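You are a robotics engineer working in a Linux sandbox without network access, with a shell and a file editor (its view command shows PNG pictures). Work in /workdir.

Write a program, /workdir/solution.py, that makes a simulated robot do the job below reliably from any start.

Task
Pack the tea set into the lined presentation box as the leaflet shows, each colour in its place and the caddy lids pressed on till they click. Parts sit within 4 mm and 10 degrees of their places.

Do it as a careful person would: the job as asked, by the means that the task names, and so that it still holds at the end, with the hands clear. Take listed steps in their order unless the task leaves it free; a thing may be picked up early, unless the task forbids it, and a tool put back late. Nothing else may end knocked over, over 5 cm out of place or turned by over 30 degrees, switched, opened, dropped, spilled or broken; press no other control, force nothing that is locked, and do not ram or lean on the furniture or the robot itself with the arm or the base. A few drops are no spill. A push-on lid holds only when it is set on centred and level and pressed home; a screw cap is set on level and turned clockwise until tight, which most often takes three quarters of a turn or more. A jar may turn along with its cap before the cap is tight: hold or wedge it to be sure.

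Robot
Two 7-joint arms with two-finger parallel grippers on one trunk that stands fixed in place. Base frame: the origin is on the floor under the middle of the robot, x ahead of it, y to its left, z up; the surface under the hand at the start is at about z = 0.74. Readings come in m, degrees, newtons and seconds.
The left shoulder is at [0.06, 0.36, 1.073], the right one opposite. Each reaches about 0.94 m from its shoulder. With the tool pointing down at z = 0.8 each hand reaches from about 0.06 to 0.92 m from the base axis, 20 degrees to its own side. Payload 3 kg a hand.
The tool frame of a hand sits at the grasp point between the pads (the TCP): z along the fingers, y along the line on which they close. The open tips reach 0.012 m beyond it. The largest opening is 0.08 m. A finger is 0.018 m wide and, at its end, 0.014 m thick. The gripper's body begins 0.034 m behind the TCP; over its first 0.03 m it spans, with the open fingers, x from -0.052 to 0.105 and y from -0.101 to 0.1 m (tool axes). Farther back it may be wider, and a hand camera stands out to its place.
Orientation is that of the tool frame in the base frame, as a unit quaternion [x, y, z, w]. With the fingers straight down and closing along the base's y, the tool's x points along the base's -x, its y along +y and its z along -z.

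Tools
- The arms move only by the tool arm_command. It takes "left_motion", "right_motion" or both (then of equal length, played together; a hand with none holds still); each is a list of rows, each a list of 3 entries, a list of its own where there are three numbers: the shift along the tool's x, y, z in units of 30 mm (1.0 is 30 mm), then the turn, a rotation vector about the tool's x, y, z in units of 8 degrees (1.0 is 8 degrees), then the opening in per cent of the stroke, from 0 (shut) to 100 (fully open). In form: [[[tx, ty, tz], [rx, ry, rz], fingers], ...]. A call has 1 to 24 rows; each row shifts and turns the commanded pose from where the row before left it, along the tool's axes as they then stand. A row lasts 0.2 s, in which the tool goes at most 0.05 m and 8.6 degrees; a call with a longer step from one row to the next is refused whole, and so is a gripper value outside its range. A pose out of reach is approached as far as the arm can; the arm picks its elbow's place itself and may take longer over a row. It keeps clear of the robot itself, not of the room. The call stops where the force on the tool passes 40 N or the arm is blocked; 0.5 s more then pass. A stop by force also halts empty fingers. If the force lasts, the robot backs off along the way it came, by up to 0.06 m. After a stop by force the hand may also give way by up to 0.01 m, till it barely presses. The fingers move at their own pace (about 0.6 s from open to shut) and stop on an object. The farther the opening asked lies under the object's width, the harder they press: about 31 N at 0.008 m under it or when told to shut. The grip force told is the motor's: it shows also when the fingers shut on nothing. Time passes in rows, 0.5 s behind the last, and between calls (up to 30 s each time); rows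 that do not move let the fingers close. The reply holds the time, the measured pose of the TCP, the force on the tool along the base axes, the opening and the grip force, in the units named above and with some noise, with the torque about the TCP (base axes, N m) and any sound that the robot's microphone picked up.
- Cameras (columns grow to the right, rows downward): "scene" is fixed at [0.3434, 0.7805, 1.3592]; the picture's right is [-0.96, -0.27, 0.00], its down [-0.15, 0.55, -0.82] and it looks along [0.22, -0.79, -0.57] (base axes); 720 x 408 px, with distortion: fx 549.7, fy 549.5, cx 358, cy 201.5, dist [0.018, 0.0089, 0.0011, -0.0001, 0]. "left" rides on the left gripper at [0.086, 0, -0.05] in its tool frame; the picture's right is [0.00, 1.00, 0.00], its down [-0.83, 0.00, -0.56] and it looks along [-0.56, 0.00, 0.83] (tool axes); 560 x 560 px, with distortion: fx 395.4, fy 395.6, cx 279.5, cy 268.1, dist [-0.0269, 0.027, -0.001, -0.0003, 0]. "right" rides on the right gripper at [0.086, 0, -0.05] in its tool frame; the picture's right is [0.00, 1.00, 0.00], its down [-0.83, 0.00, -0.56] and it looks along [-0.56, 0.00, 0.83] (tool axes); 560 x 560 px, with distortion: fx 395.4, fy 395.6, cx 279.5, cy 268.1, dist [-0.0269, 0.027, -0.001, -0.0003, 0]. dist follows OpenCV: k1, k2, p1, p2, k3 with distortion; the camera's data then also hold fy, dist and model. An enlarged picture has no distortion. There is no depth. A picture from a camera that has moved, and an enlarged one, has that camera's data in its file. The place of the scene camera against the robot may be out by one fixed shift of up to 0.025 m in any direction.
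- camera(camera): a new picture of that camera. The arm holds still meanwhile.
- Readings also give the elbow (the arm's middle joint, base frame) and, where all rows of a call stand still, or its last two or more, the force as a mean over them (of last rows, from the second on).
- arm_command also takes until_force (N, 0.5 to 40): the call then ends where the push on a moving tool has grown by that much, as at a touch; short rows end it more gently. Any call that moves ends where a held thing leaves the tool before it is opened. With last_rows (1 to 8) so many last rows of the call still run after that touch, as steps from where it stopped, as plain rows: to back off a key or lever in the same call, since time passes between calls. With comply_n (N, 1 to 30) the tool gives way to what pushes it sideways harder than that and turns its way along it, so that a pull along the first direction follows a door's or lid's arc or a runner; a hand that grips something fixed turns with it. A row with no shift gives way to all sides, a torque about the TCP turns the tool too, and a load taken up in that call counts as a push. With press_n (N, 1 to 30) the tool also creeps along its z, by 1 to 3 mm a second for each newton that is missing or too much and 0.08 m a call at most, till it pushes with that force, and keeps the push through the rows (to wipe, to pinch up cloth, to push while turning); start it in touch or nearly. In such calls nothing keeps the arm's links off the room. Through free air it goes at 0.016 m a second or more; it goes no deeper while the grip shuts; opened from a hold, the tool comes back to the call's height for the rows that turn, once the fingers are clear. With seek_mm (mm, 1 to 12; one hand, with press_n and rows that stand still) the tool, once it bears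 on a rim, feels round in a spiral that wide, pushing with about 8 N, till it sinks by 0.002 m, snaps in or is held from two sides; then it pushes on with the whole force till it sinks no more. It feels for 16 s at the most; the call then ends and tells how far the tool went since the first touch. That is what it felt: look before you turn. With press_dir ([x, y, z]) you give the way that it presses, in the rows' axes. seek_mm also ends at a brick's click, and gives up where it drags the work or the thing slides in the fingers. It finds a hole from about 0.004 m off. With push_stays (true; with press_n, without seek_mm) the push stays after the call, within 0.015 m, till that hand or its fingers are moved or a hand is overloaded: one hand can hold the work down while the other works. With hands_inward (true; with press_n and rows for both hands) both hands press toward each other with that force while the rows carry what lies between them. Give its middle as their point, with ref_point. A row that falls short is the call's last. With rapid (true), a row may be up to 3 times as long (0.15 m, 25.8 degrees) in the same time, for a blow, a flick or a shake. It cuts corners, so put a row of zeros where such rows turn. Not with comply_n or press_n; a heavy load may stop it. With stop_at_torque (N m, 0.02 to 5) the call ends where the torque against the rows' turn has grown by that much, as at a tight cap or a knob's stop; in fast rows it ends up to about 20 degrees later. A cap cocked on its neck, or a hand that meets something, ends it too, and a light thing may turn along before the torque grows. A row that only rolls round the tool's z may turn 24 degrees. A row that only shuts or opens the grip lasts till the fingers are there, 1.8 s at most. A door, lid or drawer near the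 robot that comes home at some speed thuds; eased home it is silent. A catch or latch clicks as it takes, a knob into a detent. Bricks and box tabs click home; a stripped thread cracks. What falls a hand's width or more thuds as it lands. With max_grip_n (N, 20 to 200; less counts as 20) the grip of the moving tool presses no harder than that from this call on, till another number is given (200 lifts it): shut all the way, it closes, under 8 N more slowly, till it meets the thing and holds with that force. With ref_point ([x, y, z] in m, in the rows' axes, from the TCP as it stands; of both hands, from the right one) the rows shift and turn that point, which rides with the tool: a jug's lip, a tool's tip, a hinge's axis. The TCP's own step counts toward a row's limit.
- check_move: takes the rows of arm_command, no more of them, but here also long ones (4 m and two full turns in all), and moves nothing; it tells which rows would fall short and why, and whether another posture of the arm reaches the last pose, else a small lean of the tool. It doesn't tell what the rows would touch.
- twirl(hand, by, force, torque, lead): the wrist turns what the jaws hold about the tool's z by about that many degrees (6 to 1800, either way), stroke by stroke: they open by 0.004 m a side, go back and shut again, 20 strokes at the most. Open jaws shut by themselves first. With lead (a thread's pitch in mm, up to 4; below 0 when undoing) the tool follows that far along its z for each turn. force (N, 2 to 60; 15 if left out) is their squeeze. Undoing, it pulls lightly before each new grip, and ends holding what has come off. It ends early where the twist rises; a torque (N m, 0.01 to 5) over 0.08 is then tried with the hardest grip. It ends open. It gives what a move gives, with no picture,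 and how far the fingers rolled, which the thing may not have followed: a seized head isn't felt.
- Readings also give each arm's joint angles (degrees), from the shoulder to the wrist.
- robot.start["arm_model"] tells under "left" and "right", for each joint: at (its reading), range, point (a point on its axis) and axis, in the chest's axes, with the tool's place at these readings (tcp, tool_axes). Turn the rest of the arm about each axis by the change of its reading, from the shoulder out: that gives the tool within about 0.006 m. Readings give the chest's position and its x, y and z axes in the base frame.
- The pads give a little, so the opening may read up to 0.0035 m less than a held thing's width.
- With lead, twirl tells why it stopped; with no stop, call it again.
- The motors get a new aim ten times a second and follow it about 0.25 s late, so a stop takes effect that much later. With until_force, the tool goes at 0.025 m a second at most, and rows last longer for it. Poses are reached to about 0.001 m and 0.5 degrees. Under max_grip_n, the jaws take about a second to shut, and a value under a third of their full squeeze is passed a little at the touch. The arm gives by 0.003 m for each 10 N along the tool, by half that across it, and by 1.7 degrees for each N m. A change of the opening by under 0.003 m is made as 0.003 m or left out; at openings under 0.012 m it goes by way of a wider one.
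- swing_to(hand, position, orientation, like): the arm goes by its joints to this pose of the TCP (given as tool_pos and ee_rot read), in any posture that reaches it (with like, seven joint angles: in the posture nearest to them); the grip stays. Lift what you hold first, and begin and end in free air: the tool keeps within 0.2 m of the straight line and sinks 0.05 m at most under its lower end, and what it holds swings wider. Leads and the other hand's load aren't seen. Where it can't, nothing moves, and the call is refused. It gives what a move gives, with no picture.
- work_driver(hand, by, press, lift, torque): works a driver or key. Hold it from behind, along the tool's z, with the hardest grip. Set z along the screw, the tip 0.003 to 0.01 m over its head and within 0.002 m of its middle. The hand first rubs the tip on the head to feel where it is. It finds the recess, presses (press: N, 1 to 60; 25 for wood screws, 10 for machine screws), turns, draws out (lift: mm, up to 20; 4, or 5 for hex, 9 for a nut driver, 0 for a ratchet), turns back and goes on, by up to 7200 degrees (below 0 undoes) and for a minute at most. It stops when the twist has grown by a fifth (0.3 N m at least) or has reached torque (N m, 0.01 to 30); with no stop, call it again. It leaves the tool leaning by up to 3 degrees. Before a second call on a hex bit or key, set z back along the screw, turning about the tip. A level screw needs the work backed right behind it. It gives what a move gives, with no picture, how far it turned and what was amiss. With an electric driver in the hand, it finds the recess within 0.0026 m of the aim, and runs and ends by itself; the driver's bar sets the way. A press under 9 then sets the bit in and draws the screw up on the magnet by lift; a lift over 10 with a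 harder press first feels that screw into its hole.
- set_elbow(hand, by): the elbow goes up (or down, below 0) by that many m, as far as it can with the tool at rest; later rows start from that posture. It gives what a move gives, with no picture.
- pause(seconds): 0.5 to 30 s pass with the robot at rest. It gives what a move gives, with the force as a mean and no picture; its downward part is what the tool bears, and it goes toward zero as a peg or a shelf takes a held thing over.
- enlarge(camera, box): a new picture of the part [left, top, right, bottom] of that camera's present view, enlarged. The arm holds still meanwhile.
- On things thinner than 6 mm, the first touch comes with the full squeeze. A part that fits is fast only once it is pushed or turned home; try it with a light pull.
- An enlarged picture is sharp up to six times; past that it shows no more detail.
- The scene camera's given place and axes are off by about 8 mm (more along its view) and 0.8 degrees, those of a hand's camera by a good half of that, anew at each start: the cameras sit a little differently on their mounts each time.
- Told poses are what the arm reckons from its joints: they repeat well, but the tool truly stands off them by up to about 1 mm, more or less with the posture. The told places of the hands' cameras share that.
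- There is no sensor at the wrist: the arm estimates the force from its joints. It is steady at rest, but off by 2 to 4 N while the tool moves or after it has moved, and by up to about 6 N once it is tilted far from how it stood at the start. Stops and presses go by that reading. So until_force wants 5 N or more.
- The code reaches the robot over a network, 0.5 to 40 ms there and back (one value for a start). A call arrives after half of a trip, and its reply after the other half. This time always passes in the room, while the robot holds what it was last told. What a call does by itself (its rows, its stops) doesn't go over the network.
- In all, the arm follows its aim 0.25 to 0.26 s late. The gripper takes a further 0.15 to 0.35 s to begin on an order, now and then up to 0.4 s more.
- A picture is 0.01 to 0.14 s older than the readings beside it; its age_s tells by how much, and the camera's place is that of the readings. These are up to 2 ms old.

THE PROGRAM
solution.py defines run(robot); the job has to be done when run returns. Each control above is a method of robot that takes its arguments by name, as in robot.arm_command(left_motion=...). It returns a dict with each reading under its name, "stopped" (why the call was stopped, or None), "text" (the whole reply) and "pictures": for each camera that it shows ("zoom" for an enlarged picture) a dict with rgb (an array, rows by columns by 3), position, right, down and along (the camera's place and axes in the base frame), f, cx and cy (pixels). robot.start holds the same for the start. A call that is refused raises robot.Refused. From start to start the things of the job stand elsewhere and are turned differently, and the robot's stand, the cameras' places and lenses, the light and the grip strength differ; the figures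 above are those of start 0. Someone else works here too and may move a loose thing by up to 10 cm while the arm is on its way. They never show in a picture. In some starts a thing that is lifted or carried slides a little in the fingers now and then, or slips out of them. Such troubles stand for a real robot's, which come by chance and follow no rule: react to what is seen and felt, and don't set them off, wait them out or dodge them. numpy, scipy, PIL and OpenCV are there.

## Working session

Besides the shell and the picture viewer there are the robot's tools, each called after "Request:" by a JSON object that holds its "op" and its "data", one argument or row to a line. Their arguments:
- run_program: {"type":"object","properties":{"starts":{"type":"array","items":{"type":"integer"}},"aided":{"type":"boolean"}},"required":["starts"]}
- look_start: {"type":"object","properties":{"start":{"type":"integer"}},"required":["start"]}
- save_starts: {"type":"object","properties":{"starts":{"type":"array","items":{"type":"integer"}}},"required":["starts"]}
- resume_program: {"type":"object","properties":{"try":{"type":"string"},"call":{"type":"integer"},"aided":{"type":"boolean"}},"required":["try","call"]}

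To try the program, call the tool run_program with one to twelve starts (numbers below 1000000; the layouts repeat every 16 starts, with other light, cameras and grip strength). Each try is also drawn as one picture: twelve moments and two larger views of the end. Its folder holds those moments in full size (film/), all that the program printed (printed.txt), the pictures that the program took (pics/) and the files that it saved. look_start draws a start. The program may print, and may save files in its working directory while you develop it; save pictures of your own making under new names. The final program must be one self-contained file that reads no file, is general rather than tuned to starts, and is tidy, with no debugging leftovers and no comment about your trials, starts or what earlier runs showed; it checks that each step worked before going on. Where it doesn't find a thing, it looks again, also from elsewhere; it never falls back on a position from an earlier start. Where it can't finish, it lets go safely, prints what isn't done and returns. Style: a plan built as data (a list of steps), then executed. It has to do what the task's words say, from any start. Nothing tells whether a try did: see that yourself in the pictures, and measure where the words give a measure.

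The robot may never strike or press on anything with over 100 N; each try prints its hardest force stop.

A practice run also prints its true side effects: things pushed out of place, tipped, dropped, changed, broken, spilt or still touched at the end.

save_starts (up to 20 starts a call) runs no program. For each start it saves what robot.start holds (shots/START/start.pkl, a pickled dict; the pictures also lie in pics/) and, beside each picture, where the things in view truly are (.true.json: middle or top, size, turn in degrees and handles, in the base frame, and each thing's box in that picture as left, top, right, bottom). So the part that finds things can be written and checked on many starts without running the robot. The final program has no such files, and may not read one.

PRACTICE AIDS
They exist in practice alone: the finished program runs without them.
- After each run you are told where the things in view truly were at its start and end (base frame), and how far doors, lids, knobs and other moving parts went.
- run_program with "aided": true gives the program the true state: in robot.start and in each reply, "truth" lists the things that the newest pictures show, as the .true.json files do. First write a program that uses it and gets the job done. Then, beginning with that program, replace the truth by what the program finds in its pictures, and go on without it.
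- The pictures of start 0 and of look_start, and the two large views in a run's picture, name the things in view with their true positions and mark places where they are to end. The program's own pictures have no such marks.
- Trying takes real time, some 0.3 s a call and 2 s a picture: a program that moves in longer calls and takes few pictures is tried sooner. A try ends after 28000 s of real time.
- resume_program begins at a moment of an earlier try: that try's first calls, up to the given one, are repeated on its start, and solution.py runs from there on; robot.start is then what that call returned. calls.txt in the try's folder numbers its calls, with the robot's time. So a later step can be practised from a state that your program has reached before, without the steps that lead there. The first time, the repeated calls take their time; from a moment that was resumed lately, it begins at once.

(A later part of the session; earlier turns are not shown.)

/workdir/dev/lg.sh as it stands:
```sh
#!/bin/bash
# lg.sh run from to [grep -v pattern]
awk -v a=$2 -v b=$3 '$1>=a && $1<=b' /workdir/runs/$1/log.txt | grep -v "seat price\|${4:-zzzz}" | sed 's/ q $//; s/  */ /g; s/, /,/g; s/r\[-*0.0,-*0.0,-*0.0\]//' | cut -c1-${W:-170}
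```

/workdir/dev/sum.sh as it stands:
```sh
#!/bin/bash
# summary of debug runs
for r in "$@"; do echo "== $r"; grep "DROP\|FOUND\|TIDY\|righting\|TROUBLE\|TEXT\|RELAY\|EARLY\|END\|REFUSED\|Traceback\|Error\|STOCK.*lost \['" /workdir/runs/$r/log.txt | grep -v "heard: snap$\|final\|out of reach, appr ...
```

Request:
{"op": "run_program", "data": {
  "starts": [96,98,99,100,102,103,104,106,107,108,110,111]
}}

```text
start 96: the program ran to its end; ended at 869 s after 440 calls; force stops 0; side effects: none; picture: runs/032_start96/film.png
truly, at the start (base frame, m): lined presentation box middle [0.685, 0.054, 0.759], turned -89.0 degrees; tasting cup middle [0.455, 0.055, 0.754], turned -105.0 degrees; tasting cup middle [0.586, 0.305, 0.754], turned 178.0 degrees; tasting cup middle [0.669, 0.343, 0.754], turned 99.0 degrees; tasting cup middle [0.427, 0.256, 0.754], turned 124.0 degrees; tasting cup middle [0.764, 0.277, 0.754], turned 84.0 degrees; tasting cup middle [0.528, -0.057, 0.754], turned 177.0 degrees; little teapot middle [0.863, 0.345, 0.765], turned -167.0 degrees; little teapot lid middle [0.846, 0.233, 0.754], turned 108.0 degrees; sharing pitcher middle [0.844, 0.126, 0.764], turned -174.0 degrees; tea strainer middle [0.85, 0.01, 0.75], turned 90.0 degrees; sample caddy middle [0.477, -0.299, 0.765], turned -88.0 degrees; sample caddy middle [0.553, -0.298, 0.765], turned 145.0 degrees; cup coaster middle [0.75, -0.174, 0.772], turned -80.0 degrees; cup coaster middle [0.755, -0.199, 0.772], turned -80.0 degrees; cup coaster middle [0.759, -0.223, 0.772], turned -80.0 degrees
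truly, at the end (base frame, m): lined presentation box middle [0.685, 0.054, 0.759], turned -89.0 degrees; tasting cup middle [0.67, 0.181, 0.764], turned 165.0 degrees; tasting cup middle [0.672, 0.117, 0.764], turned 169.0 degrees; tasting cup middle [0.673, 0.053, 0.764], turned 98.0 degrees; tasting cup middle [0.61, 0.18, 0.764], turned -115.0 degrees; tasting cup middle [0.609, 0.116, 0.764], turned 73.0 degrees; tasting cup middle [0.612, 0.052, 0.764], turned 179.0 degrees; little teapot middle [0.749, 0.089, 0.775], turned -89.0 degrees; little teapot lid middle [0.751, 0.082, 0.804], turned -91.0 degrees; sharing pitcher middle [0.751, -0.007, 0.774], turned 179.0 degrees; tea strainer middle [0.752, -0.007, 0.796], turned -4.0 degrees; sample caddy middle [0.748, 0.186, 0.775], turned 69.0 degrees; sample caddy middle [0.752, -0.075, 0.775], turned 86.0 degrees; cup coaster middle [0.679, -0.008, 0.777], turned -89.0 degrees; cup coaster middle [0.68, -0.083, 0.777], turned -89.0 degrees; cup coaster middle [0.68, -0.058, 0.777], turned -89.0 degrees
the red caddy slipped out of the fingers
the coaster 3 needs another grasp
The tea set is packed.

start 98: the program ran to its end; ended at 663 s after 346 calls; force stops 0; side effects: none; picture: runs/032_start98/film.png
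truly, at the start (base frame, m): lined presentation box middle [0.68, 0.05, 0.759], turned -90.0 degrees; tasting cup middle [0.689, 0.34, 0.754], turned 94.0 degrees; tasting cup middle [0.505, 0.305, 0.754], turned -113.0 degrees; tasting cup middle [0.775, 0.286, 0.754], turned -105.0 degrees; tasting cup middle [0.518, 0.079, 0.754], turned -142.0 degrees; tasting cup middle [0.695, 0.263, 0.754], turned 92.0 degrees; little teapot middle [0.906, 0.369, 0.765], turned -5.0 degrees; little teapot lid middle [0.631, 0.278, 0.754], turned -13.0 degrees; sharing pitcher middle [0.843, 0.132, 0.764], turned -179.0 degrees; tea strainer middle [0.839, -0.003, 0.75], turned 94.0 degrees; sample caddy middle [0.655, -0.185, 0.765], turned -140.0 degrees; sample caddy middle [0.635, -0.279, 0.765], turned 103.0 degrees; cup coaster middle [0.748, -0.202, 0.772], turned -83.0 degrees; cup coaster middle [0.751, -0.227, 0.772], turned -83.0 degrees; cup coaster middle [0.754, -0.251, 0.772], turned -83.0 degrees; cup coaster middle [0.757, -0.276, 0.772], turned -83.0 degrees
truly, at the end (base frame, m): lined presentation box middle [0.68, 0.05, 0.759], turned -90.0 degrees; tasting cup middle [0.668, 0.178, 0.764], turned 5.0 degrees; tasting cup middle [0.668, 0.114, 0.764], turned -69.0 degrees; tasting cup middle [0.667, 0.049, 0.764], turned -95.0 degrees; tasting cup middle [0.607, 0.177, 0.764], turned 178.0 degrees; tasting cup middle [0.606, 0.113, 0.764], turned 101.0 degrees; tasting cup middle [0.605, 0.049, 0.764], turned 172.0 degrees; little teapot middle [0.744, 0.084, 0.775], turned -93.0 degrees; little teapot lid middle [0.743, 0.077, 0.804], turned -87.0 degrees; sharing pitcher middle [0.745, -0.012, 0.774], turned -180.0 degrees; tea strainer middle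 [0.745, -0.012, 0.796], turned 94.0 degrees; sample caddy middle [0.745, 0.181, 0.775], turned -45.0 degrees; sample caddy middle [0.744, -0.081, 0.775], turned 42.0 degrees; cup coaster middle [0.672, -0.087, 0.777], turned -90.0 degrees; cup coaster middle [0.672, -0.037, 0.777], turned -90.0 degrees; cup coaster middle [0.671, -0.062, 0.777], turned 90.0 degrees
The tea set is packed.

start 99: the program ran to its end; ended at 701 s after 360 calls; force stops 0; side effects: none; picture: runs/032_start99/film.png
truly, at the start (base frame, m): lined presentation box middle [0.669, -0.047, 0.759], turned -87.0 degrees; tasting cup middle [0.424, 0.235, 0.754], turned 58.0 degrees; tasting cup middle [0.457, -0.072, 0.754], turned 173.0 degrees; tasting cup middle [0.574, 0.202, 0.754], turned -26.0 degrees; tasting cup middle [0.655, 0.27, 0.754], turned -70.0 degrees; tasting cup middle [0.748, 0.218, 0.754], turned 89.0 degrees; tasting cup middle [0.674, 0.188, 0.754], turned -155.0 degrees; little teapot middle [0.937, 0.239, 0.765], turned -105.0 degrees; little teapot lid middle [0.791, 0.284, 0.754], turned 109.0 degrees; sharing pitcher middle [0.846, -0.185, 0.764], turned 89.0 degrees; tea strainer middle [0.846, -0.087, 0.75], turned 88.0 degrees; sample caddy middle [0.612, -0.327, 0.765], turned -88.0 degrees; sample caddy middle [0.427, -0.235, 0.765], turned 52.0 degrees; cup coaster middle [0.779, -0.283, 0.772], turned -82.0 degrees; cup coaster middle [0.783, -0.307, 0.772], turned -82.0 degrees; cup coaster middle [0.786, -0.332, 0.772], turned -82.0 degrees
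truly, at the end (base frame, m): lined presentation box middle [0.669, -0.047, 0.759], turned -87.0 degrees; tasting cup middle [0.65, 0.081, 0.764], turned -23.0 degrees; tasting cup middle [0.654, 0.015, 0.764], turned -154.0 degrees; tasting cup middle [0.656, -0.048, 0.764], turned -23.0 degrees; tasting cup middle [0.589, 0.076, 0.764], turned -108.0 degrees; tasting cup middle [0.591, 0.013, 0.764], turned 37.0 degrees; tasting cup middle [0.595, -0.05, 0.764], turned 118.0 degrees; little teapot middle [0.732, -0.01, 0.775], turned -87.0 degrees; sharing pitcher middle [0.738, -0.105, 0.774], turned -176.0 degrees; tea strainer middle [0.739, -0.105, 0.796], turned -38.0 degrees; sample caddy middle [0.74, -0.174, 0.775], turned 45.0 degrees; cup coaster middle [0.668, -0.158, 0.777], turned -87.0 degrees; cup coaster middle [0.664, -0.108, 0.777], turned -87.0 degrees; cup coaster middle [0.669, -0.183, 0.777], turned -87.0 degrees; cup coaster middle [0.666, -0.133, 0.777], turned 93.0 degrees; bamboo tea scoop middle [0.597, -0.15, 0.76], turned -87.0 degrees
The tea set is packed.

start 100: the program ran to its end; ended at 737 s after 378 calls; force stops 0; side effects: none; picture: runs/032_start100/film.png
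truly, at the start (base frame, m): lined presentation box middle [0.68, 0.05, 0.759], turned -90.0 degrees; tasting cup middle [0.646, 0.36, 0.754], turned 33.0 degrees; tasting cup middle [0.432, 0.247, 0.754], turned -170.0 degrees; tasting cup middle [0.732, 0.35, 0.754], turned -136.0 degrees; tasting cup middle [0.522, 0.269, 0.754], turned 161.0 degrees; tasting cup middle [0.838, 0.199, 0.754], turned 70.0 degrees; tasting cup middle [0.457, 0.082, 0.754], turned -158.0 degrees; little teapot middle [0.834, 0.305, 0.765], turned -75.0 degrees; little teapot lid middle [0.939, 0.351, 0.754], turned -95.0 degrees; sharing pitcher middle [0.845, 0.097, 0.764], turned 7.0 degrees; tea strainer middle [0.84, -0.009, 0.75], turned 99.0 degrees; sample caddy middle [0.7, -0.244, 0.765], turned -176.0 degrees; sample caddy middle [0.81, -0.315, 0.765], turned 179.0 degrees; cup coaster middle [0.781, -0.171, 0.772], turned -87.0 degrees; cup coaster middle [0.782, -0.196, 0.772], turned -87.0 degrees; cup coaster middle [0.784, -0.221, 0.772], turned -87.0 degrees
truly, at the end (base frame, m): lined presentation box middle [0.68, 0.05, 0.759], turned -90.0 degrees; tasting cup middle [0.669, 0.178, 0.764], turned 113.0 degrees; tasting cup middle [0.668, 0.115, 0.764], turned -155.0 degrees; tasting cup middle [0.668, 0.051, 0.764], turned -137.0 degrees; tasting cup middle [0.606, 0.177, 0.764], turned 122.0 degrees; tasting cup middle [0.605, 0.115, 0.764], turned 54.0 degrees; tasting cup middle [0.605, 0.051, 0.764], turned -148.0 degrees; little teapot middle [0.744, 0.085, 0.775], turned -91.0 degrees; little teapot lid middle [0.745, 0.078, 0.804], turned -91.0 degrees; sharing pitcher middle [0.744, -0.012, 0.774], turned 178.0 degrees; tea strainer middle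 [0.745, -0.011, 0.796], turned 0.0 degrees; sample caddy middle [0.744, 0.181, 0.775], turned -115.0 degrees; sample caddy middle [0.744, -0.081, 0.775], turned -136.0 degrees; cup coaster middle [0.673, -0.061, 0.777], turned -90.0 degrees; cup coaster middle [0.672, -0.012, 0.777], turned -90.0 degrees; cup coaster middle [0.672, -0.037, 0.777], turned -90.0 degrees
the coaster 1 needs another grasp
The tea set is packed.

start 102: the program ran to its end; ended at 761 s after 375 calls; force stops 0; side effects: none; picture: runs/032_start102/film.png
truly, at the start (base frame, m): lined presentation box middle [0.517, -0.06, 0.759], turned 170.0 degrees; tasting cup middle [0.673, 0.186, 0.754], turned 179.0 degrees; tasting cup middle [0.598, 0.149, 0.754], turned -173.0 degrees; tasting cup middle [0.509, 0.169, 0.754], turned 5.0 degrees; tasting cup middle [0.593, 0.222, 0.754], turned 165.0 degrees; tasting cup middle [0.78, -0.038, 0.754], turned -92.0 degrees; tasting cup middle [0.383, 0.176, 0.754], turned 37.0 degrees; little teapot middle [0.847, 0.235, 0.765], turned 55.0 degrees; little teapot lid middle [0.818, 0.042, 0.754], turned 76.0 degrees; sharing pitcher middle [0.77, 0.134, 0.764], turned -12.0 degrees; tea strainer middle [0.85, -0.09, 0.75], turned 90.0 degrees; sample caddy middle [0.545, -0.308, 0.765], turned 124.0 degrees; sample caddy middle [0.931, -0.357, 0.765], turned 51.0 degrees; cup coaster middle [0.815, -0.262, 0.772], turned -112.0 degrees; cup coaster middle [0.805, -0.285, 0.772], turned -112.0 degrees; cup coaster middle [0.796, -0.309, 0.772], turned -112.0 degrees
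truly, at the end (base frame, m): lined presentation box middle [0.517, -0.06, 0.759], turned 170.0 degrees; tasting cup middle [0.645, -0.072, 0.764], turned 88.0 degrees; tasting cup middle [0.583, -0.06, 0.764], turned 176.0 degrees; tasting cup middle [0.519, -0.049, 0.764], turned -15.0 degrees; tasting cup middle [0.656, -0.01, 0.764], turned -125.0 degrees; tasting cup middle [0.594, 0.001, 0.764], turned -47.0 degrees; tasting cup middle [0.53, 0.012, 0.764], turned -13.0 degrees; little teapot middle [0.54, -0.13, 0.775], turned 171.0 degrees; little teapot lid middle [0.534, -0.129, 0.804], turned 169.0 degrees; sharing pitcher middle [0.442, -0.114, 0.774], turned 80.0 degrees; tea strainer middle [0.442, -0.114, 0.796], turned -105.0 degrees; sample caddy middle [0.635, -0.147, 0.775], turned 144.0 degrees; sample caddy middle [0.377, -0.1, 0.775], turned -105.0 degrees; cup coaster middle [0.457, -0.041, 0.777], turned -11.0 degrees; cup coaster middle [0.384, -0.028, 0.777], turned 169.0 degrees; cup coaster middle [0.433, -0.037, 0.777], turned 170.0 degrees
the teapot is not where it was
the scoop did not go in
The tea set is packed.

start 103: the program ran to its end; ended at 692 s after 353 calls; force stops 0; side effects: none; picture: runs/032_start103/film.png
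truly, at the start (base frame, m): lined presentation box middle [0.632, -0.1, 0.759], turned -90.0 degrees; tasting cup middle [0.333, 0.086, 0.754], turned 46.0 degrees; tasting cup middle [0.586, 0.146, 0.754], turned -45.0 degrees; tasting cup middle [0.404, -0.011, 0.754], turned 11.0 degrees; tasting cup middle [0.475, 0.11, 0.754], turned 180.0 degrees; tasting cup middle [0.696, 0.121, 0.754], turned 116.0 degrees; tasting cup middle [0.46, -0.09, 0.754], turned -24.0 degrees; little teapot middle [0.837, 0.188, 0.765], turned 51.0 degrees; little teapot lid middle [0.782, 0.056, 0.754], turned -159.0 degrees; sharing pitcher middle [0.797, -0.03, 0.764], turned -73.0 degrees; tea strainer middle [0.465, -0.251, 0.75], turned 18.0 degrees; sample caddy middle [0.526, -0.387, 0.765], turned 170.0 degrees; sample caddy middle [0.39, -0.366, 0.765], turned -73.0 degrees; cup coaster middle [0.663, -0.31, 0.772], turned -82.0 degrees; cup coaster middle [0.667, -0.335, 0.772], turned -82.0 degrees; cup coaster middle [0.671, -0.359, 0.772], turned -82.0 degrees
truly, at the end (base frame, m): lined presentation box middle [0.632, -0.1, 0.759], turned -90.0 degrees; tasting cup middle [0.619, 0.029, 0.764], turned 96.0 degrees; tasting cup middle [0.62, -0.035, 0.764], turned -55.0 degrees; tasting cup middle [0.621, -0.1, 0.764], turned 11.0 degrees; tasting cup middle [0.557, 0.027, 0.764], turned 140.0 degrees; tasting cup middle [0.558, -0.037, 0.764], turned 92.0 degrees; tasting cup middle [0.558, -0.1, 0.764], turned -29.0 degrees; little teapot middle [0.696, -0.066, 0.775], turned -91.0 degrees; little teapot lid middle [0.696, -0.073, 0.804], turned -91.0 degrees; sharing pitcher middle [0.697, -0.162, 0.774], turned 180.0 degrees; tea strainer middle [0.696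, -0.162, 0.796], turned -7.0 degrees; sample caddy middle [0.695, 0.032, 0.775], turned -130.0 degrees; sample caddy middle [0.697, -0.23, 0.775], turned -52.0 degrees; cup coaster middle [0.625, -0.187, 0.777], turned 90.0 degrees; cup coaster middle [0.624, -0.212, 0.777], turned -89.0 degrees; cup coaster middle [0.625, -0.237, 0.777], turned -89.0 degrees
the yellow cup is not where it was
the coaster 1 needs another grasp
the coaster 1 needs another grasp
The tea set is packed.

start 104: the program ran to its end; ended at 664 s after 340 calls; force stops 0; side effects: none; picture: runs/032_start104/film.png
truly, at the start (base frame, m): lined presentation box middle [0.63, 0.0, 0.759], turned -90.0 degrees; tasting cup middle [0.493, 0.304, 0.754], turned -120.0 degrees; tasting cup middle [0.578, 0.304, 0.754], turned 73.0 degrees; tasting cup middle [0.762, 0.274, 0.754], turned 110.0 degrees; tasting cup middle [0.39, 0.119, 0.754], turned 55.0 degrees; tasting cup middle [0.468, 0.116, 0.754], turned -104.0 degrees; tasting cup middle [0.582, 0.221, 0.754], turned -12.0 degrees; little teapot middle [0.853, 0.279, 0.765], turned -106.0 degrees; little teapot lid middle [0.69, 0.231, 0.754], turned 107.0 degrees; sharing pitcher middle [0.789, 0.038, 0.764], turned 160.0 degrees; tea strainer middle [0.8, -0.04, 0.75], turned 90.0 degrees; sample caddy middle [0.423, -0.014, 0.765], turned 62.0 degrees; sample caddy middle [0.374, -0.142, 0.765], turned 58.0 degrees; cup coaster middle [0.633, -0.253, 0.772], turned -92.0 degrees; cup coaster middle [0.632, -0.278, 0.772], turned -92.0 degrees; cup coaster middle [0.631, -0.303, 0.772], turned -92.0 degrees
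truly, at the end (base frame, m): lined presentation box middle [0.63, 0.0, 0.759], turned -90.0 degrees; tasting cup middle [0.619, 0.129, 0.764], turned -30.0 degrees; tasting cup middle [0.618, 0.065, 0.764], turned 58.0 degrees; tasting cup middle [0.618, 0.001, 0.764], turned 115.0 degrees; tasting cup middle [0.556, 0.128, 0.764], turned 55.0 degrees; tasting cup middle [0.557, 0.065, 0.764], turned -104.0 degrees; tasting cup middle [0.557, 0.001, 0.764], turned -42.0 degrees; little teapot middle [0.694, 0.035, 0.775], turned -89.0 degrees; little teapot lid middle [0.696, 0.029, 0.804], turned -92.0 degrees; sharing pitcher middle [0.695, -0.062, 0.774], turned 179.0 degrees; tea strainer middle [0.695, -0.062, 0.796], turned 5.0 degrees; sample caddy middle [0.695, 0.132, 0.775], turned 142.0 degrees; sample caddy middle [0.694, -0.131, 0.775], turned 108.0 degrees; cup coaster middle [0.623, -0.062, 0.777], turned -90.0 degrees; cup coaster middle [0.623, -0.112, 0.777], turned -90.0 degrees; cup coaster middle [0.622, -0.086, 0.777], turned -90.0 degrees
the scoop needs another grasp
The tea set is packed.

start 106: the program ran to its end; ended at 590 s after 321 calls; force stops 0; side effects: none; picture: runs/032_start106/film.png
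truly, at the start (base frame, m): lined presentation box middle [0.63, 0.0, 0.759], turned -90.0 degrees; tasting cup middle [0.437, 0.126, 0.754], turned -138.0 degrees; tasting cup middle [0.449, 0.236, 0.754], turned -76.0 degrees; tasting cup middle [0.679, 0.259, 0.754], turned 86.0 degrees; tasting cup middle [0.561, 0.22, 0.754], turned -9.0 degrees; tasting cup middle [0.773, 0.216, 0.754], turned -104.0 degrees; tasting cup middle [0.603, 0.303, 0.754], turned 0.0 degrees; little teapot middle [0.88, 0.301, 0.765], turned -80.0 degrees; little teapot lid middle [0.793, 0.145, 0.754], turned -115.0 degrees; sharing pitcher middle [0.8, 0.065, 0.764], turned -179.0 degrees; tea strainer middle [0.787, -0.099, 0.75], turned 93.0 degrees; sample caddy middle [0.372, -0.125, 0.765], turned -4.0 degrees; sample caddy middle [0.452, -0.204, 0.765], turned -18.0 degrees; cup coaster middle [0.597, -0.217, 0.772], turned -89.0 degrees; cup coaster middle [0.598, -0.242, 0.772], turned -89.0 degrees; cup coaster middle [0.598, -0.267, 0.772], turned -89.0 degrees
truly, at the end (base frame, m): lined presentation box middle [0.63, 0.0, 0.759], turned -90.0 degrees; tasting cup middle [0.619, 0.129, 0.764], turned -47.0 degrees; tasting cup middle [0.619, 0.064, 0.764], turned -62.0 degrees; tasting cup middle [0.619, 0.0, 0.764], turned 86.0 degrees; tasting cup middle [0.557, 0.128, 0.764], turned 11.0 degrees; tasting cup middle [0.557, 0.065, 0.764], turned -89.0 degrees; tasting cup middle [0.555, 0.0, 0.764], turned -11.0 degrees; little teapot middle [0.695, 0.035, 0.775], turned -89.0 degrees; little teapot lid middle [0.694, 0.028, 0.804], turned -88.0 degrees; sharing pitcher middle [0.695, -0.061, 0.774], turned 179.0 degrees; tea strainer middle [0.696, -0.061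, 0.796], turned 104.0 degrees; sample caddy middle [0.694, 0.131, 0.775], turned 27.0 degrees; sample caddy middle [0.694, -0.131, 0.775], turned -78.0 degrees; cup coaster middle [0.623, -0.112, 0.777], turned -90.0 degrees; cup coaster middle [0.622, -0.061, 0.777], turned -90.0 degrees; cup coaster middle [0.622, -0.136, 0.777], turned -90.0 degrees
The tea set is packed.

start 107: the program ran to its end; ended at 688 s after 352 calls; force stops 0; side effects: none; picture: runs/032_start107/film.png
truly, at the start (base frame, m): lined presentation box middle [0.68, -0.05, 0.759], turned -90.0 degrees; tasting cup middle [0.62, 0.156, 0.754], turned 91.0 degrees; tasting cup middle [0.528, -0.144, 0.754], turned -179.0 degrees; tasting cup middle [0.764, 0.272, 0.754], turned 10.0 degrees; tasting cup middle [0.658, 0.227, 0.754], turned -161.0 degrees; tasting cup middle [0.745, 0.179, 0.754], turned 81.0 degrees; tasting cup middle [0.434, 0.115, 0.754], turned -66.0 degrees; little teapot middle [0.853, 0.239, 0.765], turned 71.0 degrees; little teapot lid middle [0.833, 0.096, 0.754], turned 92.0 degrees; sharing pitcher middle [0.84, 0.006, 0.764], turned 106.0 degrees; tea strainer middle [0.838, -0.115, 0.75], turned 95.0 degrees; sample caddy middle [0.522, 0.091, 0.765], turned 125.0 degrees; sample caddy middle [0.584, -0.32, 0.765], turned -85.0 degrees; cup coaster middle [0.762, -0.252, 0.772], turned -87.0 degrees; cup coaster middle [0.763, -0.277, 0.772], turned -87.0 degrees; cup coaster middle [0.764, -0.302, 0.772], turned -87.0 degrees
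truly, at the end (base frame, m): lined presentation box middle [0.68, -0.049, 0.759], turned -90.0 degrees; tasting cup middle [0.668, 0.079, 0.764], turned 40.0 degrees; tasting cup middle [0.669, 0.016, 0.764], turned -83.0 degrees; tasting cup middle [0.669, -0.049, 0.764], turned 79.0 degrees; tasting cup middle [0.607, 0.079, 0.764], turned 159.0 degrees; tasting cup middle [0.607, 0.015, 0.764], turned 96.0 degrees; tasting cup middle [0.606, -0.049, 0.764], turned -76.0 degrees; little teapot middle [0.744, -0.015, 0.775], turned -90.0 degrees; little teapot lid middle [0.745, -0.022, 0.804], turned -91.0 degrees; sharing pitcher middle [0.745, -0.111, 0.774], turned -178.0 degrees; tea strainer middle [0.744, -0.111, 0.796], turned 60.0 degrees; sample caddy middle [0.745, 0.082, 0.775], turned 175.0 degrees; sample caddy middle [0.745, -0.18, 0.775], turned -145.0 degrees; cup coaster middle [0.672, -0.159, 0.777], turned -90.0 degrees; cup coaster middle [0.672, -0.136, 0.777], turned 90.0 degrees; cup coaster middle [0.673, -0.111, 0.777], turned -90.0 degrees
the coaster 1 needs another grasp
The tea set is packed.

start 108: the program ran to its end; ended at 711 s after 375 calls; force stops 0; side effects: none; picture: runs/032_start108/film.png
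truly, at the start (base frame, m): lined presentation box middle [0.63, 0.0, 0.759], turned -90.0 degrees; tasting cup middle [0.502, 0.267, 0.754], turned -40.0 degrees; tasting cup middle [0.459, 0.074, 0.754], turned -174.0 degrees; tasting cup middle [0.944, 0.287, 0.754], turned 158.0 degrees; tasting cup middle [0.589, 0.321, 0.754], turned 36.0 degrees; tasting cup middle [0.584, 0.231, 0.754], turned -118.0 degrees; tasting cup middle [0.672, 0.234, 0.754], turned 77.0 degrees; little teapot middle [0.794, 0.202, 0.765], turned -93.0 degrees; little teapot lid middle [0.812, 0.119, 0.754], turned -175.0 degrees; sharing pitcher middle [0.785, -0.147, 0.764], turned 99.0 degrees; tea strainer middle [0.796, -0.004, 0.75], turned 80.0 degrees; sample caddy middle [0.42, -0.01, 0.765], turned 52.0 degrees; sample caddy middle [0.411, -0.317, 0.765], turned -62.0 degrees; cup coaster middle [0.656, -0.267, 0.772], turned -104.0 degrees; cup coaster middle [0.65, -0.292, 0.772], turned -104.0 degrees; cup coaster middle [0.644, -0.316, 0.772], turned -104.0 degrees
truly, at the end (base frame, m): lined presentation box middle [0.63, 0.0, 0.759], turned -90.0 degrees; tasting cup middle [0.617, 0.128, 0.764], turned -130.0 degrees; tasting cup middle [0.618, 0.064, 0.764], turned 176.0 degrees; tasting cup middle [0.618, -0.001, 0.764], turned -88.0 degrees; tasting cup middle [0.557, 0.128, 0.764], turned -4.0 degrees; tasting cup middle [0.555, 0.064, 0.764], turned -124.0 degrees; tasting cup middle [0.555, 0.0, 0.764], turned -8.0 degrees; little teapot middle [0.696, 0.034, 0.776], turned -91.0 degrees; little teapot lid middle [0.695, 0.025, 0.805], turned -92.0 degrees; sharing pitcher middle [0.694, -0.061, 0.774], turned -179.0 degrees; tea strainer middle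 [0.694, -0.062, 0.796], turned 43.0 degrees; sample caddy middle [0.695, 0.132, 0.775], turned 72.0 degrees; sample caddy middle [0.695, -0.131, 0.775], turned -31.0 degrees; cup coaster middle [0.623, -0.062, 0.777], turned -90.0 degrees; cup coaster middle [0.622, -0.112, 0.777], turned -90.0 degrees; cup coaster middle [0.621, -0.137, 0.777], turned -90.0 degrees
the strainer slipped out of the fingers
the green caddy is not where it was
The tea set is packed.

start 110: the program ran to its end; ended at 712 s after 356 calls; force stops 0; side effects: none; picture: runs/032_start110/film.png
truly, at the start (base frame, m): lined presentation box middle [0.629, -0.042, 0.759], turned -88.0 degrees; tasting cup middle [0.9, 0.225, 0.754], turned -108.0 degrees; tasting cup middle [0.455, 0.079, 0.754], turned 102.0 degrees; tasting cup middle [0.382, 0.257, 0.754], turned 27.0 degrees; tasting cup middle [0.571, 0.178, 0.754], turned -89.0 degrees; tasting cup middle [0.655, 0.178, 0.754], turned 142.0 degrees; tasting cup middle [0.374, 0.127, 0.754], turned -45.0 degrees; little teapot middle [0.76, 0.236, 0.765], turned -28.0 degrees; little teapot lid middle [0.644, 0.253, 0.754], turned -17.0 degrees; sharing pitcher middle [0.797, 0.009, 0.764], turned 179.0 degrees; tea strainer middle [0.79, -0.107, 0.75], turned 90.0 degrees; sample caddy middle [0.574, -0.333, 0.765], turned 112.0 degrees; sample caddy middle [0.496, -0.321, 0.765], turned -62.0 degrees; cup coaster middle [0.735, -0.304, 0.772], turned -92.0 degrees; cup coaster middle [0.734, -0.329, 0.772], turned -92.0 degrees; cup coaster middle [0.734, -0.354, 0.772], turned -92.0 degrees
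truly, at the end (base frame, m): lined presentation box middle [0.628, -0.042, 0.759], turned -88.0 degrees; tasting cup middle [0.612, 0.085, 0.764], turned 139.0 degrees; tasting cup middle [0.616, 0.022, 0.764], turned 129.0 degrees; tasting cup middle [0.617, -0.042, 0.764], turned 18.0 degrees; tasting cup middle [0.551, 0.083, 0.764], turned -67.0 degrees; tasting cup middle [0.553, 0.019, 0.764], turned 169.0 degrees; tasting cup middle [0.556, -0.043, 0.764], turned -93.0 degrees; little teapot middle [0.692, -0.005, 0.775], turned -88.0 degrees; little teapot lid middle [0.694, -0.012, 0.804], turned -86.0 degrees; sharing pitcher middle [0.694, -0.102, 0.774], turned 180.0 degrees; tea strainer middle [0.695, -0.103, 0.796], turned 91.0 degrees; sample caddy middle [0.688, 0.091, 0.775], turned 175.0 degrees; sample caddy middle [0.697, -0.17, 0.775], turned -62.0 degrees; cup coaster middle [0.622, -0.105, 0.777], turned -88.0 degrees; cup coaster middle [0.623, -0.129, 0.777], turned -89.0 degrees; cup coaster middle [0.624, -0.154, 0.777], turned 92.0 degrees
the pot lid is not where it was
the coaster 1 needs another grasp
The tea set is packed.

start 111: the program ran to its end; ended at 704 s after 361 calls; force stops 0; side effects: none; picture: runs/032_start111/film.png
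truly, at the start (base frame, m): lined presentation box middle [0.63, -0.05, 0.759], turned -90.0 degrees; tasting cup middle [0.52, 0.256, 0.754], turned -37.0 degrees; tasting cup middle [0.445, 0.001, 0.754], turned 127.0 degrees; tasting cup middle [0.707, 0.245, 0.754], turned 90.0 degrees; tasting cup middle [0.426, 0.1, 0.754], turned 50.0 degrees; tasting cup middle [0.702, 0.173, 0.754], turned 95.0 degrees; tasting cup middle [0.619, 0.173, 0.754], turned 112.0 degrees; little teapot middle [0.787, 0.204, 0.765], turned -99.0 degrees; little teapot lid middle [0.886, 0.231, 0.754], turned 45.0 degrees; sharing pitcher middle [0.787, 0.053, 0.764], turned -168.0 degrees; tea strainer middle [0.858, -0.325, 0.75], turned 93.0 degrees; sample caddy middle [0.453, -0.324, 0.765], turned -19.0 degrees; sample caddy middle [0.471, -0.254, 0.765], turned 82.0 degrees; cup coaster middle [0.714, -0.271, 0.772], turned -98.0 degrees; cup coaster middle [0.711, -0.296, 0.772], turned -98.0 degrees; cup coaster middle [0.707, -0.32, 0.772], turned -98.0 degrees
truly, at the end (base frame, m): lined presentation box middle [0.63, -0.05, 0.759], turned -90.0 degrees; tasting cup middle [0.619, 0.079, 0.764], turned 33.0 degrees; tasting cup middle [0.619, 0.014, 0.764], turned -164.0 degrees; tasting cup middle [0.619, -0.05, 0.764], turned 80.0 degrees; tasting cup middle [0.556, 0.078, 0.764], turned 10.0 degrees; tasting cup middle [0.556, 0.015, 0.764], turned 120.0 degrees; tasting cup middle [0.556, -0.05, 0.764], turned 141.0 degrees; little teapot middle [0.694, -0.015, 0.775], turned -90.0 degrees; little teapot lid middle [0.696, -0.021, 0.804], turned -89.0 degrees; sharing pitcher middle [0.696, -0.112, 0.774], turned -180.0 degrees; tea strainer middle [0.697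, -0.112, 0.796], turned 94.0 degrees; sample caddy middle [0.694, 0.08, 0.775], turned 71.0 degrees; sample caddy middle [0.695, -0.18, 0.775], turned 82.0 degrees; cup coaster middle [0.622, -0.187, 0.777], turned -90.0 degrees; cup coaster middle [0.622, -0.112, 0.777], turned -90.0 degrees; cup coaster middle [0.623, -0.137, 0.777], turned -90.0 degrees
the yellow cup could not be gripped
the coaster 1 needs another grasp
The tea set is packed.
```

```bash
cd /workdir/dev; export OMP_NUM_THREADS=1 OPENBLAS_NUM_THREADS=1; cat end.py; python3 end.py 032; N=14 ./sum.sh $(cd ../runs; ls -d 032_*)
```

```text
"""the box at the end of each run of a batch, rectified from the last hand pictures -> a.png"""
from fv import *
ims=[]
for d in sorted(glob.glob('/workdir/runs/%s_start*'%sys.argv[1])):
    R=Run(d); F=[f for f in R.fits if f['name']=='BOX' and f['score']>.5 and len(f['views'])>=2 and f['seen']>.4]
    if not F: print('none',d); continue
    f=F[-1]; V=[R.view(r,False) for r in f['views']]
    for v in V: v.cover=v.shows(v.project(apply(f['out'],G['BOX'].shape.skin[::20]))).mean()+.3*(-v.pose[2,2])
    v=max(V,key=lambda v:v.cover); k=1.05e-3
    plane=f['out']@np.array([[k,0,-.2],[0,-k,.145],[0,0,.035],[0,0,1]])
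    im=cv2.warpPerspective(v.image,v.matrix@plane,(380,270),flags=cv2.INTER_CUBIC|cv2.WARP_INVERSE_MAP).clip(0,255).astype(np.uint8)[...,::-1].copy()
    cv2.putText(im,d.split('start')[1],(4,14),0,.5,(255,255,255),2); ims.append(im)
mont(ims,4,1,'a.png')
== 032_start100
  38   50.5 == EARLY strainer right RELAY price 10.2 [0.839, -0.008, 0.764] [180.0, -27.0, 0.0] open 74.0  0.4s
  51   99.3 == CHOOSE pitcher left RELAY price 7.0 [0.845, 0.097, 0.781] [-16.0, 14.0, 0.0] open 68.0  0.5s
 108  212.7 == CHOOSE pot lid left RELAY price 13.3 [0.939, 0.351, 0.77] [-187.0, -38.0, 0.0] open 26.5  0.2s
 138  274.1 == CHOOSE red caddy right RELAY price 4.5 [0.7, -0.243, 0.782] [0.0, -0.0, 0.0] open 64.0  0.1s
 302  588.1 !! TROUBLE the coaster 1 needs another grasp
 378  736.6 END real 853 cpu 61
== 032_start102
  54  102.7 !! TROUBLE the teapot is not where it was
  63  120.1 STOCK 0s table 0.74 lost ['teapot'] box [0.517, -0.0603, 0.7405]
  73  140.7 == FOUND teapot [0.7836, 0.2142, 0.7661] lean 0
 333  667.1 !! TROUBLE the scoop did not go in
 375  760.8 END real 878 cpu 81
== 032_start103
 191  375.1 !! TROUBLE the yellow cup is not where it was
 198  385.0 STOCK 0s table 0.74 lost ['yellow cup'] box [0.6313, -0.0996, 0.7393]
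 207  402.2 == FOUND yellow cup [0.4942, 0.1623, 0.7538] lean 0
 262  504.6 !! TROUBLE the coaster 1 needs another grasp
 264  509.3 !! TROUBLE the coaster 1 needs another grasp
 321  623.1 == CHOOSE scoop right RELAY price 17.5 [0.8, -0.301, 0.763] [90.0, -0.0, -16.0] open 28.0 rough 2.2s
 353  692.3 END real 774 cpu 80
== 032_start104
 300  573.8 == CHOOSE scoop right RELAY price 22.0 [0.804, -0.174, 0.764] [134.0, -27.0, -6.0] open 76.0 rough 2.0s
 306  585.7 !! TROUBLE the scoop needs another grasp
 307  588.5 == CHOOSE scoop right RELAY price 19.8 [0.805, -0.117, 0.771] [184.0, -30.0, 0.0] open 26.0 rough 2.4s
 340  664.5 END real 745 cpu 71
== 032_start106
 321  589.8 END real 692 cpu 46
== 032_start107
 261  509.7 !! TROUBLE the coaster 1 needs another grasp
 319  620.5 == CHOOSE scoop right RELAY price 11.2 [0.834, -0.278, 0.766] [-84.0, -27.0, 0.0] open 30.0  1.8s
 352  688.1 END real 759 cpu 62
== 032_start108
  76  148.1    TEXT heard: thud | stopped in row 5 (right hand): the held thing left the tool; the commanded pose is now the measured one
  76  148.1 !! TROUBLE the strainer slipped out of the fingers
  83  162.7 STOCK 0s table 0.74 lost ['strainer'] box [0.6303, -0.0008, 0.7404]
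  93  183.6 == FOUND strainer [0.7968, -0.0418, 0.75] lean 0
 137  266.4 !! TROUBLE the green caddy is not where it was
 143  274.5 STOCK 0s table 0.74 lost ['green caddy'] box [0.6305, 0.0001, 0.7394]
 151  287.6 == FOUND green caddy [0.3588, -0.3145, 0.765] lean 0
 272  504.7 == CHOOSE pink cup left RELAY price 16.7 [0.916, 0.327, 0.764] [-148.0, -27.0, 6.0] open 80.0 rough 0.4s
 375  710.9 END real 792 cpu 59
== 032_start110
  84  162.4 !! TROUBLE the pot lid is not where it was
  91  172.6 STOCK 0s table 0.74 lost ['pot lid'] box [0.6301, -0.0414, 0.7395]
 100  189.7 == FOUND pot lid [0.7133, 0.263, 0.7535] lean 0
 268  518.8 !! TROUBLE the coaster 1 needs another grasp
 324  642.4 == CHOOSE scoop right RELAY price 15.3 [0.789, -0.229, 0.766] [99.0, -14.0, -12.0] open 28.0 rough 3.5s
 356  712.1 END real 840 cpu 97
== 032_start111
 198  382.6 !! TROUBLE the yellow cup could not be gripped
 205  394.7 STOCK 0s table 0.74 lost ['yellow cup'] box [0.6311, -0.0499, 0.7402]
 215  413.3 == FOUND yellow cup [0.4015, -0.052, 0.7538] lean 0
 276  532.1 !! TROUBLE the coaster 1 needs another grasp
 328  635.6 == CHOOSE scoop right RELAY price 16.0 [0.579, -0.447, 0.762] [186.0, -0.0, 8.0] open 28.0 rough 1.7s
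 361  703.7 END real 794 cpu 74
== 032_start96
 115  220.5 == CHOOSE red caddy right RELAY price 4.6 [0.478, -0.299, 0.782] [0.0, -0.0, 0.0] open 64.0  0.1s
 124  237.9    TEXT stopped in row 7 (right hand): the held thing left the tool; the commanded pose is now the measured one
 124  237.9 !! TROUBLE the red caddy slipped out of the fingers
 130  246.5 STOCK 0s table 0.74 lost ['red caddy'] box [0.6865, 0.0545, 0.74]
 139  269.8 == FOUND red caddy [0.4347, -0.0767, 0.7636] lean 90
 139  269.8 == TIDY red caddy right RELAY price 9.2 [0.437, -0.092, 0.765] [98.0, 0.0, 1.0] open 66.0  11.0s
 146  297.8   righting Pick price 5.0 0.1s
 159  325.6   righting Put price 0.1 0.0s
 173  354.6 STOCK 0s table 0.74 lost ['red caddy'] box [0.6869, 0.0546, 0.7397]
 182  369.8 == FOUND red caddy [0.4064, -0.1053, 0.765] lean 0
 367  729.1 !! TROUBLE the coaster 3 needs another grasp
 398  783.2 == CHOOSE scoop right RELAY price 11.5 [0.832, -0.163, 0.766] [-92.0, -33.0, -0.0] open 30.0  0.9s
 440  869.4 END real 968 cpu 92
== 032_start98
  53   99.3 == CHOOSE teapot left RELAY price 8.8 [0.911, 0.367, 0.771] [-174.0, -27.0, -0.0] open 79.2  0.4s
 346  662.8 END real 777 cpu 53
== 032_start99
  52   98.8 == CHOOSE teapot left RELAY price 18.6 [0.925, 0.23, 0.77] [-173.0, -36.0, 10.0] open 80.0 rough 0.4s
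 326  624.7 == CHOOSE scoop right RELAY price 14.8 [0.934, -0.396, 0.771] [168.0, -35.0, 0.0] open 26.0 rough 0.5s
 360  700.6 END real 774 cpu 50
```

View /workdir/dev/a.png

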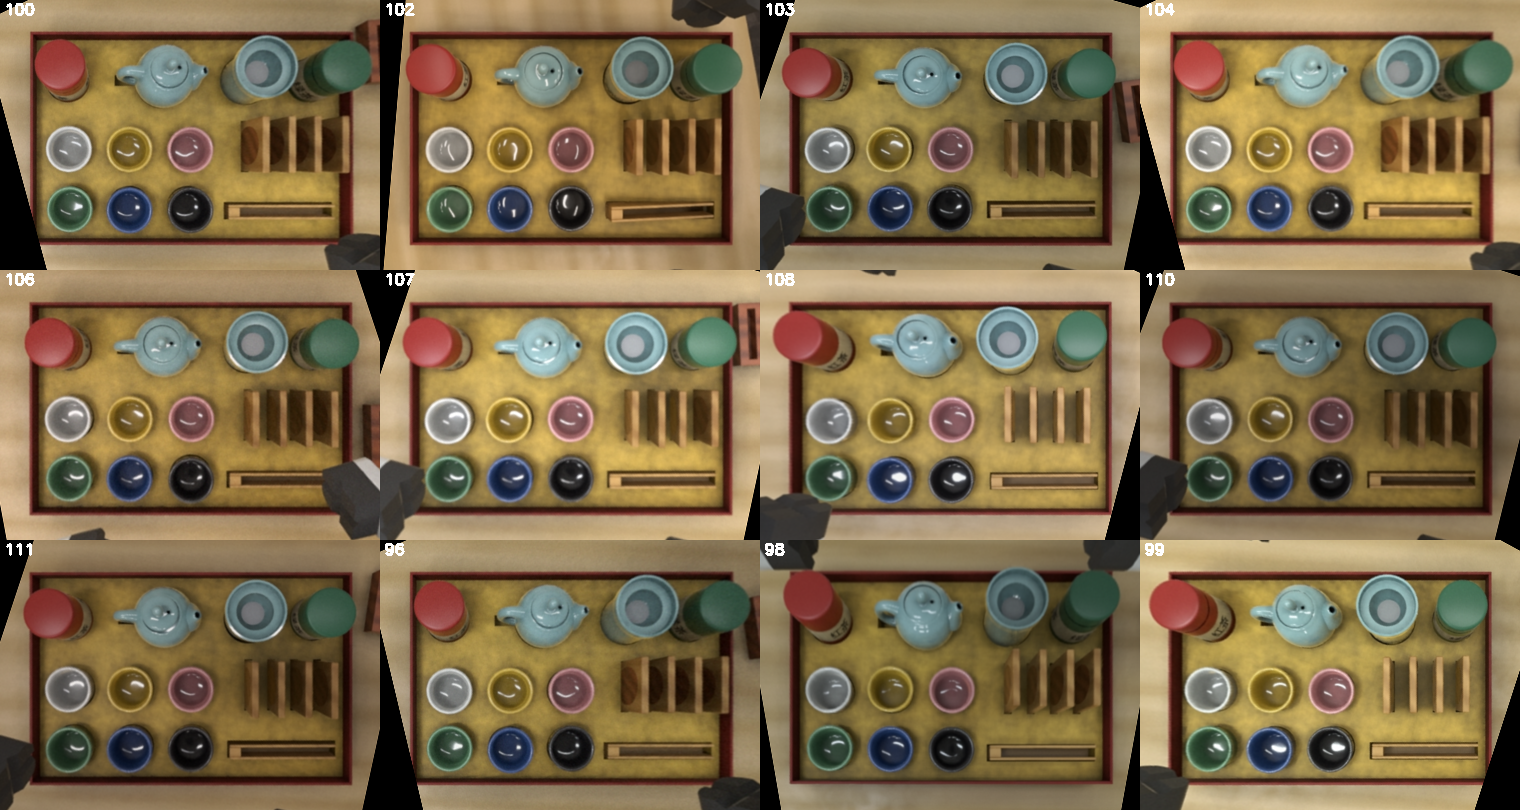

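```bash
cd /workdir/dev; export OMP_NUM_THREADS=1 OPENBLAS_NUM_THREADS=1; ./lg.sh 032_start102 318 375 "fit [CPST][OIET][ATR]\|fit CUP\|fit CADDY" | grep -v "move n" | cut -c1-150
```

```text
 319 636.4 fit held of 7 d[0.2,0.3,1.0] r[0.6,-0.0,0.0]
 319 636.4 fit BOX pic [319] score 0.97 seen 0.12 d[-0.3,-0.1,0.0] 
 320 638.3 r feel n6 z 81.3 err [0.2,0.5,0.3] 0.3deg w 6.4 F [1.2,0.9,0.0]
 321 641.4 r feel n12 STOP z 61.3 err [0.4,-0.5,2.8] 0.3deg w 6.4 F [0.5,0.6,1.6]
 324 644.7 fit BOX pic [324] score 0.98 seen 0.18 d[0.1,0.2,-0.3] 
 324 644.7 == CHOOSE scoop right direct price 10.8 [0.691,-0.386,0.765] [161.0,-14.0,0.0] open 30.0 2.0s
 326 650.2 fit SCOOP pic [326] score 0.92 seen 0.98 d[-1.1,-0.2,0.0] r[0.0,0.0,-0.1]
 326 650.2 final scoop right direct price 9.9 [0.69,-0.386,0.765] [161.0,-14.0,0.0] open 30.0 1.4s
 327 654.0 r feel n10 z 50.5 err [-0.3,0.3,-0.3] 0.2deg w 29.8 F [0.1,1.3,1.4]
 328 656.5 r feel n10 z 24.3 err [-0.1,0.7,-0.5] 0.2deg w 29.8 F [1.0,0.5,1.5]
 333 667.1 fit SCOOP pic [333] score 0.88 seen 0.62 held d[1.3,-0.2,-2.0] r[-0.1,-1.0,0.2]
 333 667.1 fit held of 7 d[0.3,-0.0,1.5] r[0.0,1.0,-0.2]
 333 667.1 fit BOX pic [333] score 0.95 seen 0.05 d[-0.3,0.3,-0.1] 
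 333 667.1 seat None
 333 667.1 seat None
 333 667.1 !! TROUBLE the scoop did not go in
 334 669.0 >> set_aside
 335 669.0 fit SCOOP pic [335] score 0.82 seen 0.63 held d[0.2,-0.1,0.2] r[0.0,0.3,-0.0]
 335 669.0 fit held of 7 d[0.3,0.2,0.1] r[0.0,-0.3,0.0]
 338 680.3 r feel n8 z 36.8 err [0.9,0.6,0.2] 0.1deg w 15.2 F [1.7,0.9,-0.2]
 339 682.5 r feel n9 STOP z 23.5 err [0.0,-0.5,5.9] 0.2deg w 15.2 F [1.6,0.3,0.9]
 341 685.5 == CHOOSE scoop left direct price 2.5 [0.54,0.18,0.763] [50.0,-0.0,0.0] open 30.0 0.2s
 342 687.2 TEXT right hand out of reach,approached as far as the arm can: row 1
 346 698.5 fit SCOOP pic [346] score 0.90 seen 1.00 d[0.0,0.3,0.0] 
 346 698.5 final scoop left direct price 1.7 [0.54,0.18,0.763] [50.0,-0.0,0.0] open 30.0 0.3s
 347 701.2 l feel n10 z 49.3 err [0.3,0.6,0.3] 0.1deg w 29.5 F [0.2,0.0,1.4]
 348 703.7 l feel n10 z 23.5 err [0.1,-0.6,0.5] 0.1deg w 29.5 F [-0.2,0.7,2.5]
 353 715.4 fit SCOOP pic [353] score 0.72 seen 0.65 held d[-1.7,0.4,1.1] r[0.0,-0.0,0.3]
 353 715.4 fit held of 7 d[1.6,0.3,-2.2] r[-0.0,1.3,-0.4]
 353 715.4 fit BOX pic [353] score 0.98 seen 0.07 d[0.9,-0.4,0.2] r[0.0,0.0,0.1]
 354 717.2 l feel n5 z 54.6 err [-0.6,-0.4,-0.2] 0.3deg w 15.2 F [0.0,0.1,1.3]
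 355 719.5 l feel n9 z 40.7 err [-0.2,-0.3,1.4] 0.5deg w 15.2 F [-2.0,2.3,6.1]
 358 723.1 fit BOX pic [358] score 0.96 seen 0.09 d[0.2,-0.3,0.5] r[0.0,0.0,0.1]
 358 723.1 fit SCOOP pic [358] score 0.69 seen 1.00 d[-0.8,0.8,0.0] r[0.0,0.0,0.3]
 358 723.1 fit SCOOP pic [358] score 0.83 seen 1.00 d[2.3,0.7,2.5] r[0.0,0.0,0.7]
 358 723.1 fit SCOOP pic [358] score 0.82 seen 1.00 d[1.8,0.8,0.2] r[0.0,0.0,0.7]
 358 723.1 fit SCOOP pic [358] score 0.80 seen 1.00 d[1.4,0.9,-2.4] r[0.0,0.0,0.8]
 359 725.1 TEXT left hand out of reach,approached as far as the arm can: row 1
 366 738.4 fit BOX pic [362,364,366] score 0.97 seen 0.43 d[-0.2,-0.2,0.2] 
 366 738.4 fit SCOOP pic [362,364,366] score 0.72 seen 3.00 d[-1.5,0.4,0.0] r[0.0,0.0,0.1]
 366 738.4 fit SCOOP pic [362,364,366] score 0.73 seen 3.00 d[0.3,0.6,0.1] r[0.0,0.0,0.2]
 366 738.4 fit SCOOP pic [362,364,366] score 0.73 seen 3.00 d[-2.3,0.7,-2.2] r[0.0,0.0,0.1]
 366 738.4 fit SCOOP pic [362,364,366] score 0.72 seen 3.00 d[-2.2,1.1,-0.2] r[0.0,0.0,0.1]
 366 738.4 >> inspect
 373 751.6 fit BOX pic [369,371,373] score 0.98 seen 0.94 d[-0.2,0.8,-0.1] r[0.0,0.0,-0.1]
 373 751.6 STOCK 0s table 0.74 lost [] box [0.5175,-0.0615,0.7399]
 373 751.6 fit BOX pic [369,371,373] score 0.98 seen 0.94 d[0.0,-0.0,-0.0] 
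 373 751.6 fit BOX pic [369,371,373] score 0.98 seen 0.94 d[-0.0,0.0,-0.0] 
 373 751.6 fit BOX pic [369,371,373] score 0.98 seen 0.94 d[0.0,-0.0,-0.0] 
 373 751.6 fit BOX pic [369,371,373] score 0.98 seen 0.94 d[0.0,0.0,-0.0] 
 373 751.6 fit BOX pic [369,371,373] score 0.98 seen 0.94 d[0.0,-0.0,-0.0] 
 373 751.6 fit BOX pic [369,371,373] score 0.98 seen 0.94 d[-0.0,0.0,-0.0] 
 373 751.6 fit BOX pic [369,371,373] score 0.98 seen 0.94 d[0.0,-0.0,-0.0] 
 373 751.6 fit BOX pic [369,371,373] score 0.98 seen 0.94 d[-0.0,0.0,-0.0] 
 373 751.6 fit BOX pic [369,371,373] score 0.98 seen 0.95 d[0.0,-0.0,-0.0] 
 373 751.6 fit BOX pic [369,371,373] score 0.98 seen 0.95 d[-0.0,0.0,-0.0] 
 373 751.6 fit BOX pic [369,371,373] score 0.98 seen 0.95 d[0.0,-0.0,-0.0] 
 373 751.6 fit SCOOP pic [369,371,373] score 0.81 seen 3.00 d[1.5,-1.2,0.0] r[0.0,0.0,1.9]
 373 751.6 fit SCOOP pic [369,371,373] score 0.83 seen 3.00 d[0.9,-0.0,0.7] r[0.0,0.0,1.9]
 373 751.6 fit SCOOP pic [369,371,373] score 0.83 seen 3.00 d[0.7,0.7,-1.2] r[0.0,0.0,2.0]
 373 751.6 fit SCOOP pic [369,371,373] score 0.81 seen 3.00 d[0.3,1.4,-3.0] r[0.0,0.0,2.0]
 373 751.6 fit BOX pic [369,371,373] score 0.98 seen 1.00 d[-0.0,0.0,-0.1] 
 373 751.6 fit BOX pic [369,371,373] score 0.98 seen 1.00 d[0.0,0.0,-0.1] 
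 373 751.6 fit BOX pic [369,371,373] score 0.98 seen 1.00 d[-0.0,0.0,-0.1] 
 373 751.6 fit BOX pic [369,371,373] score 0.98 seen 1.00 d[0.0,-0.0,-0.1] 
 375 760.8 END real 878 cpu 81
```

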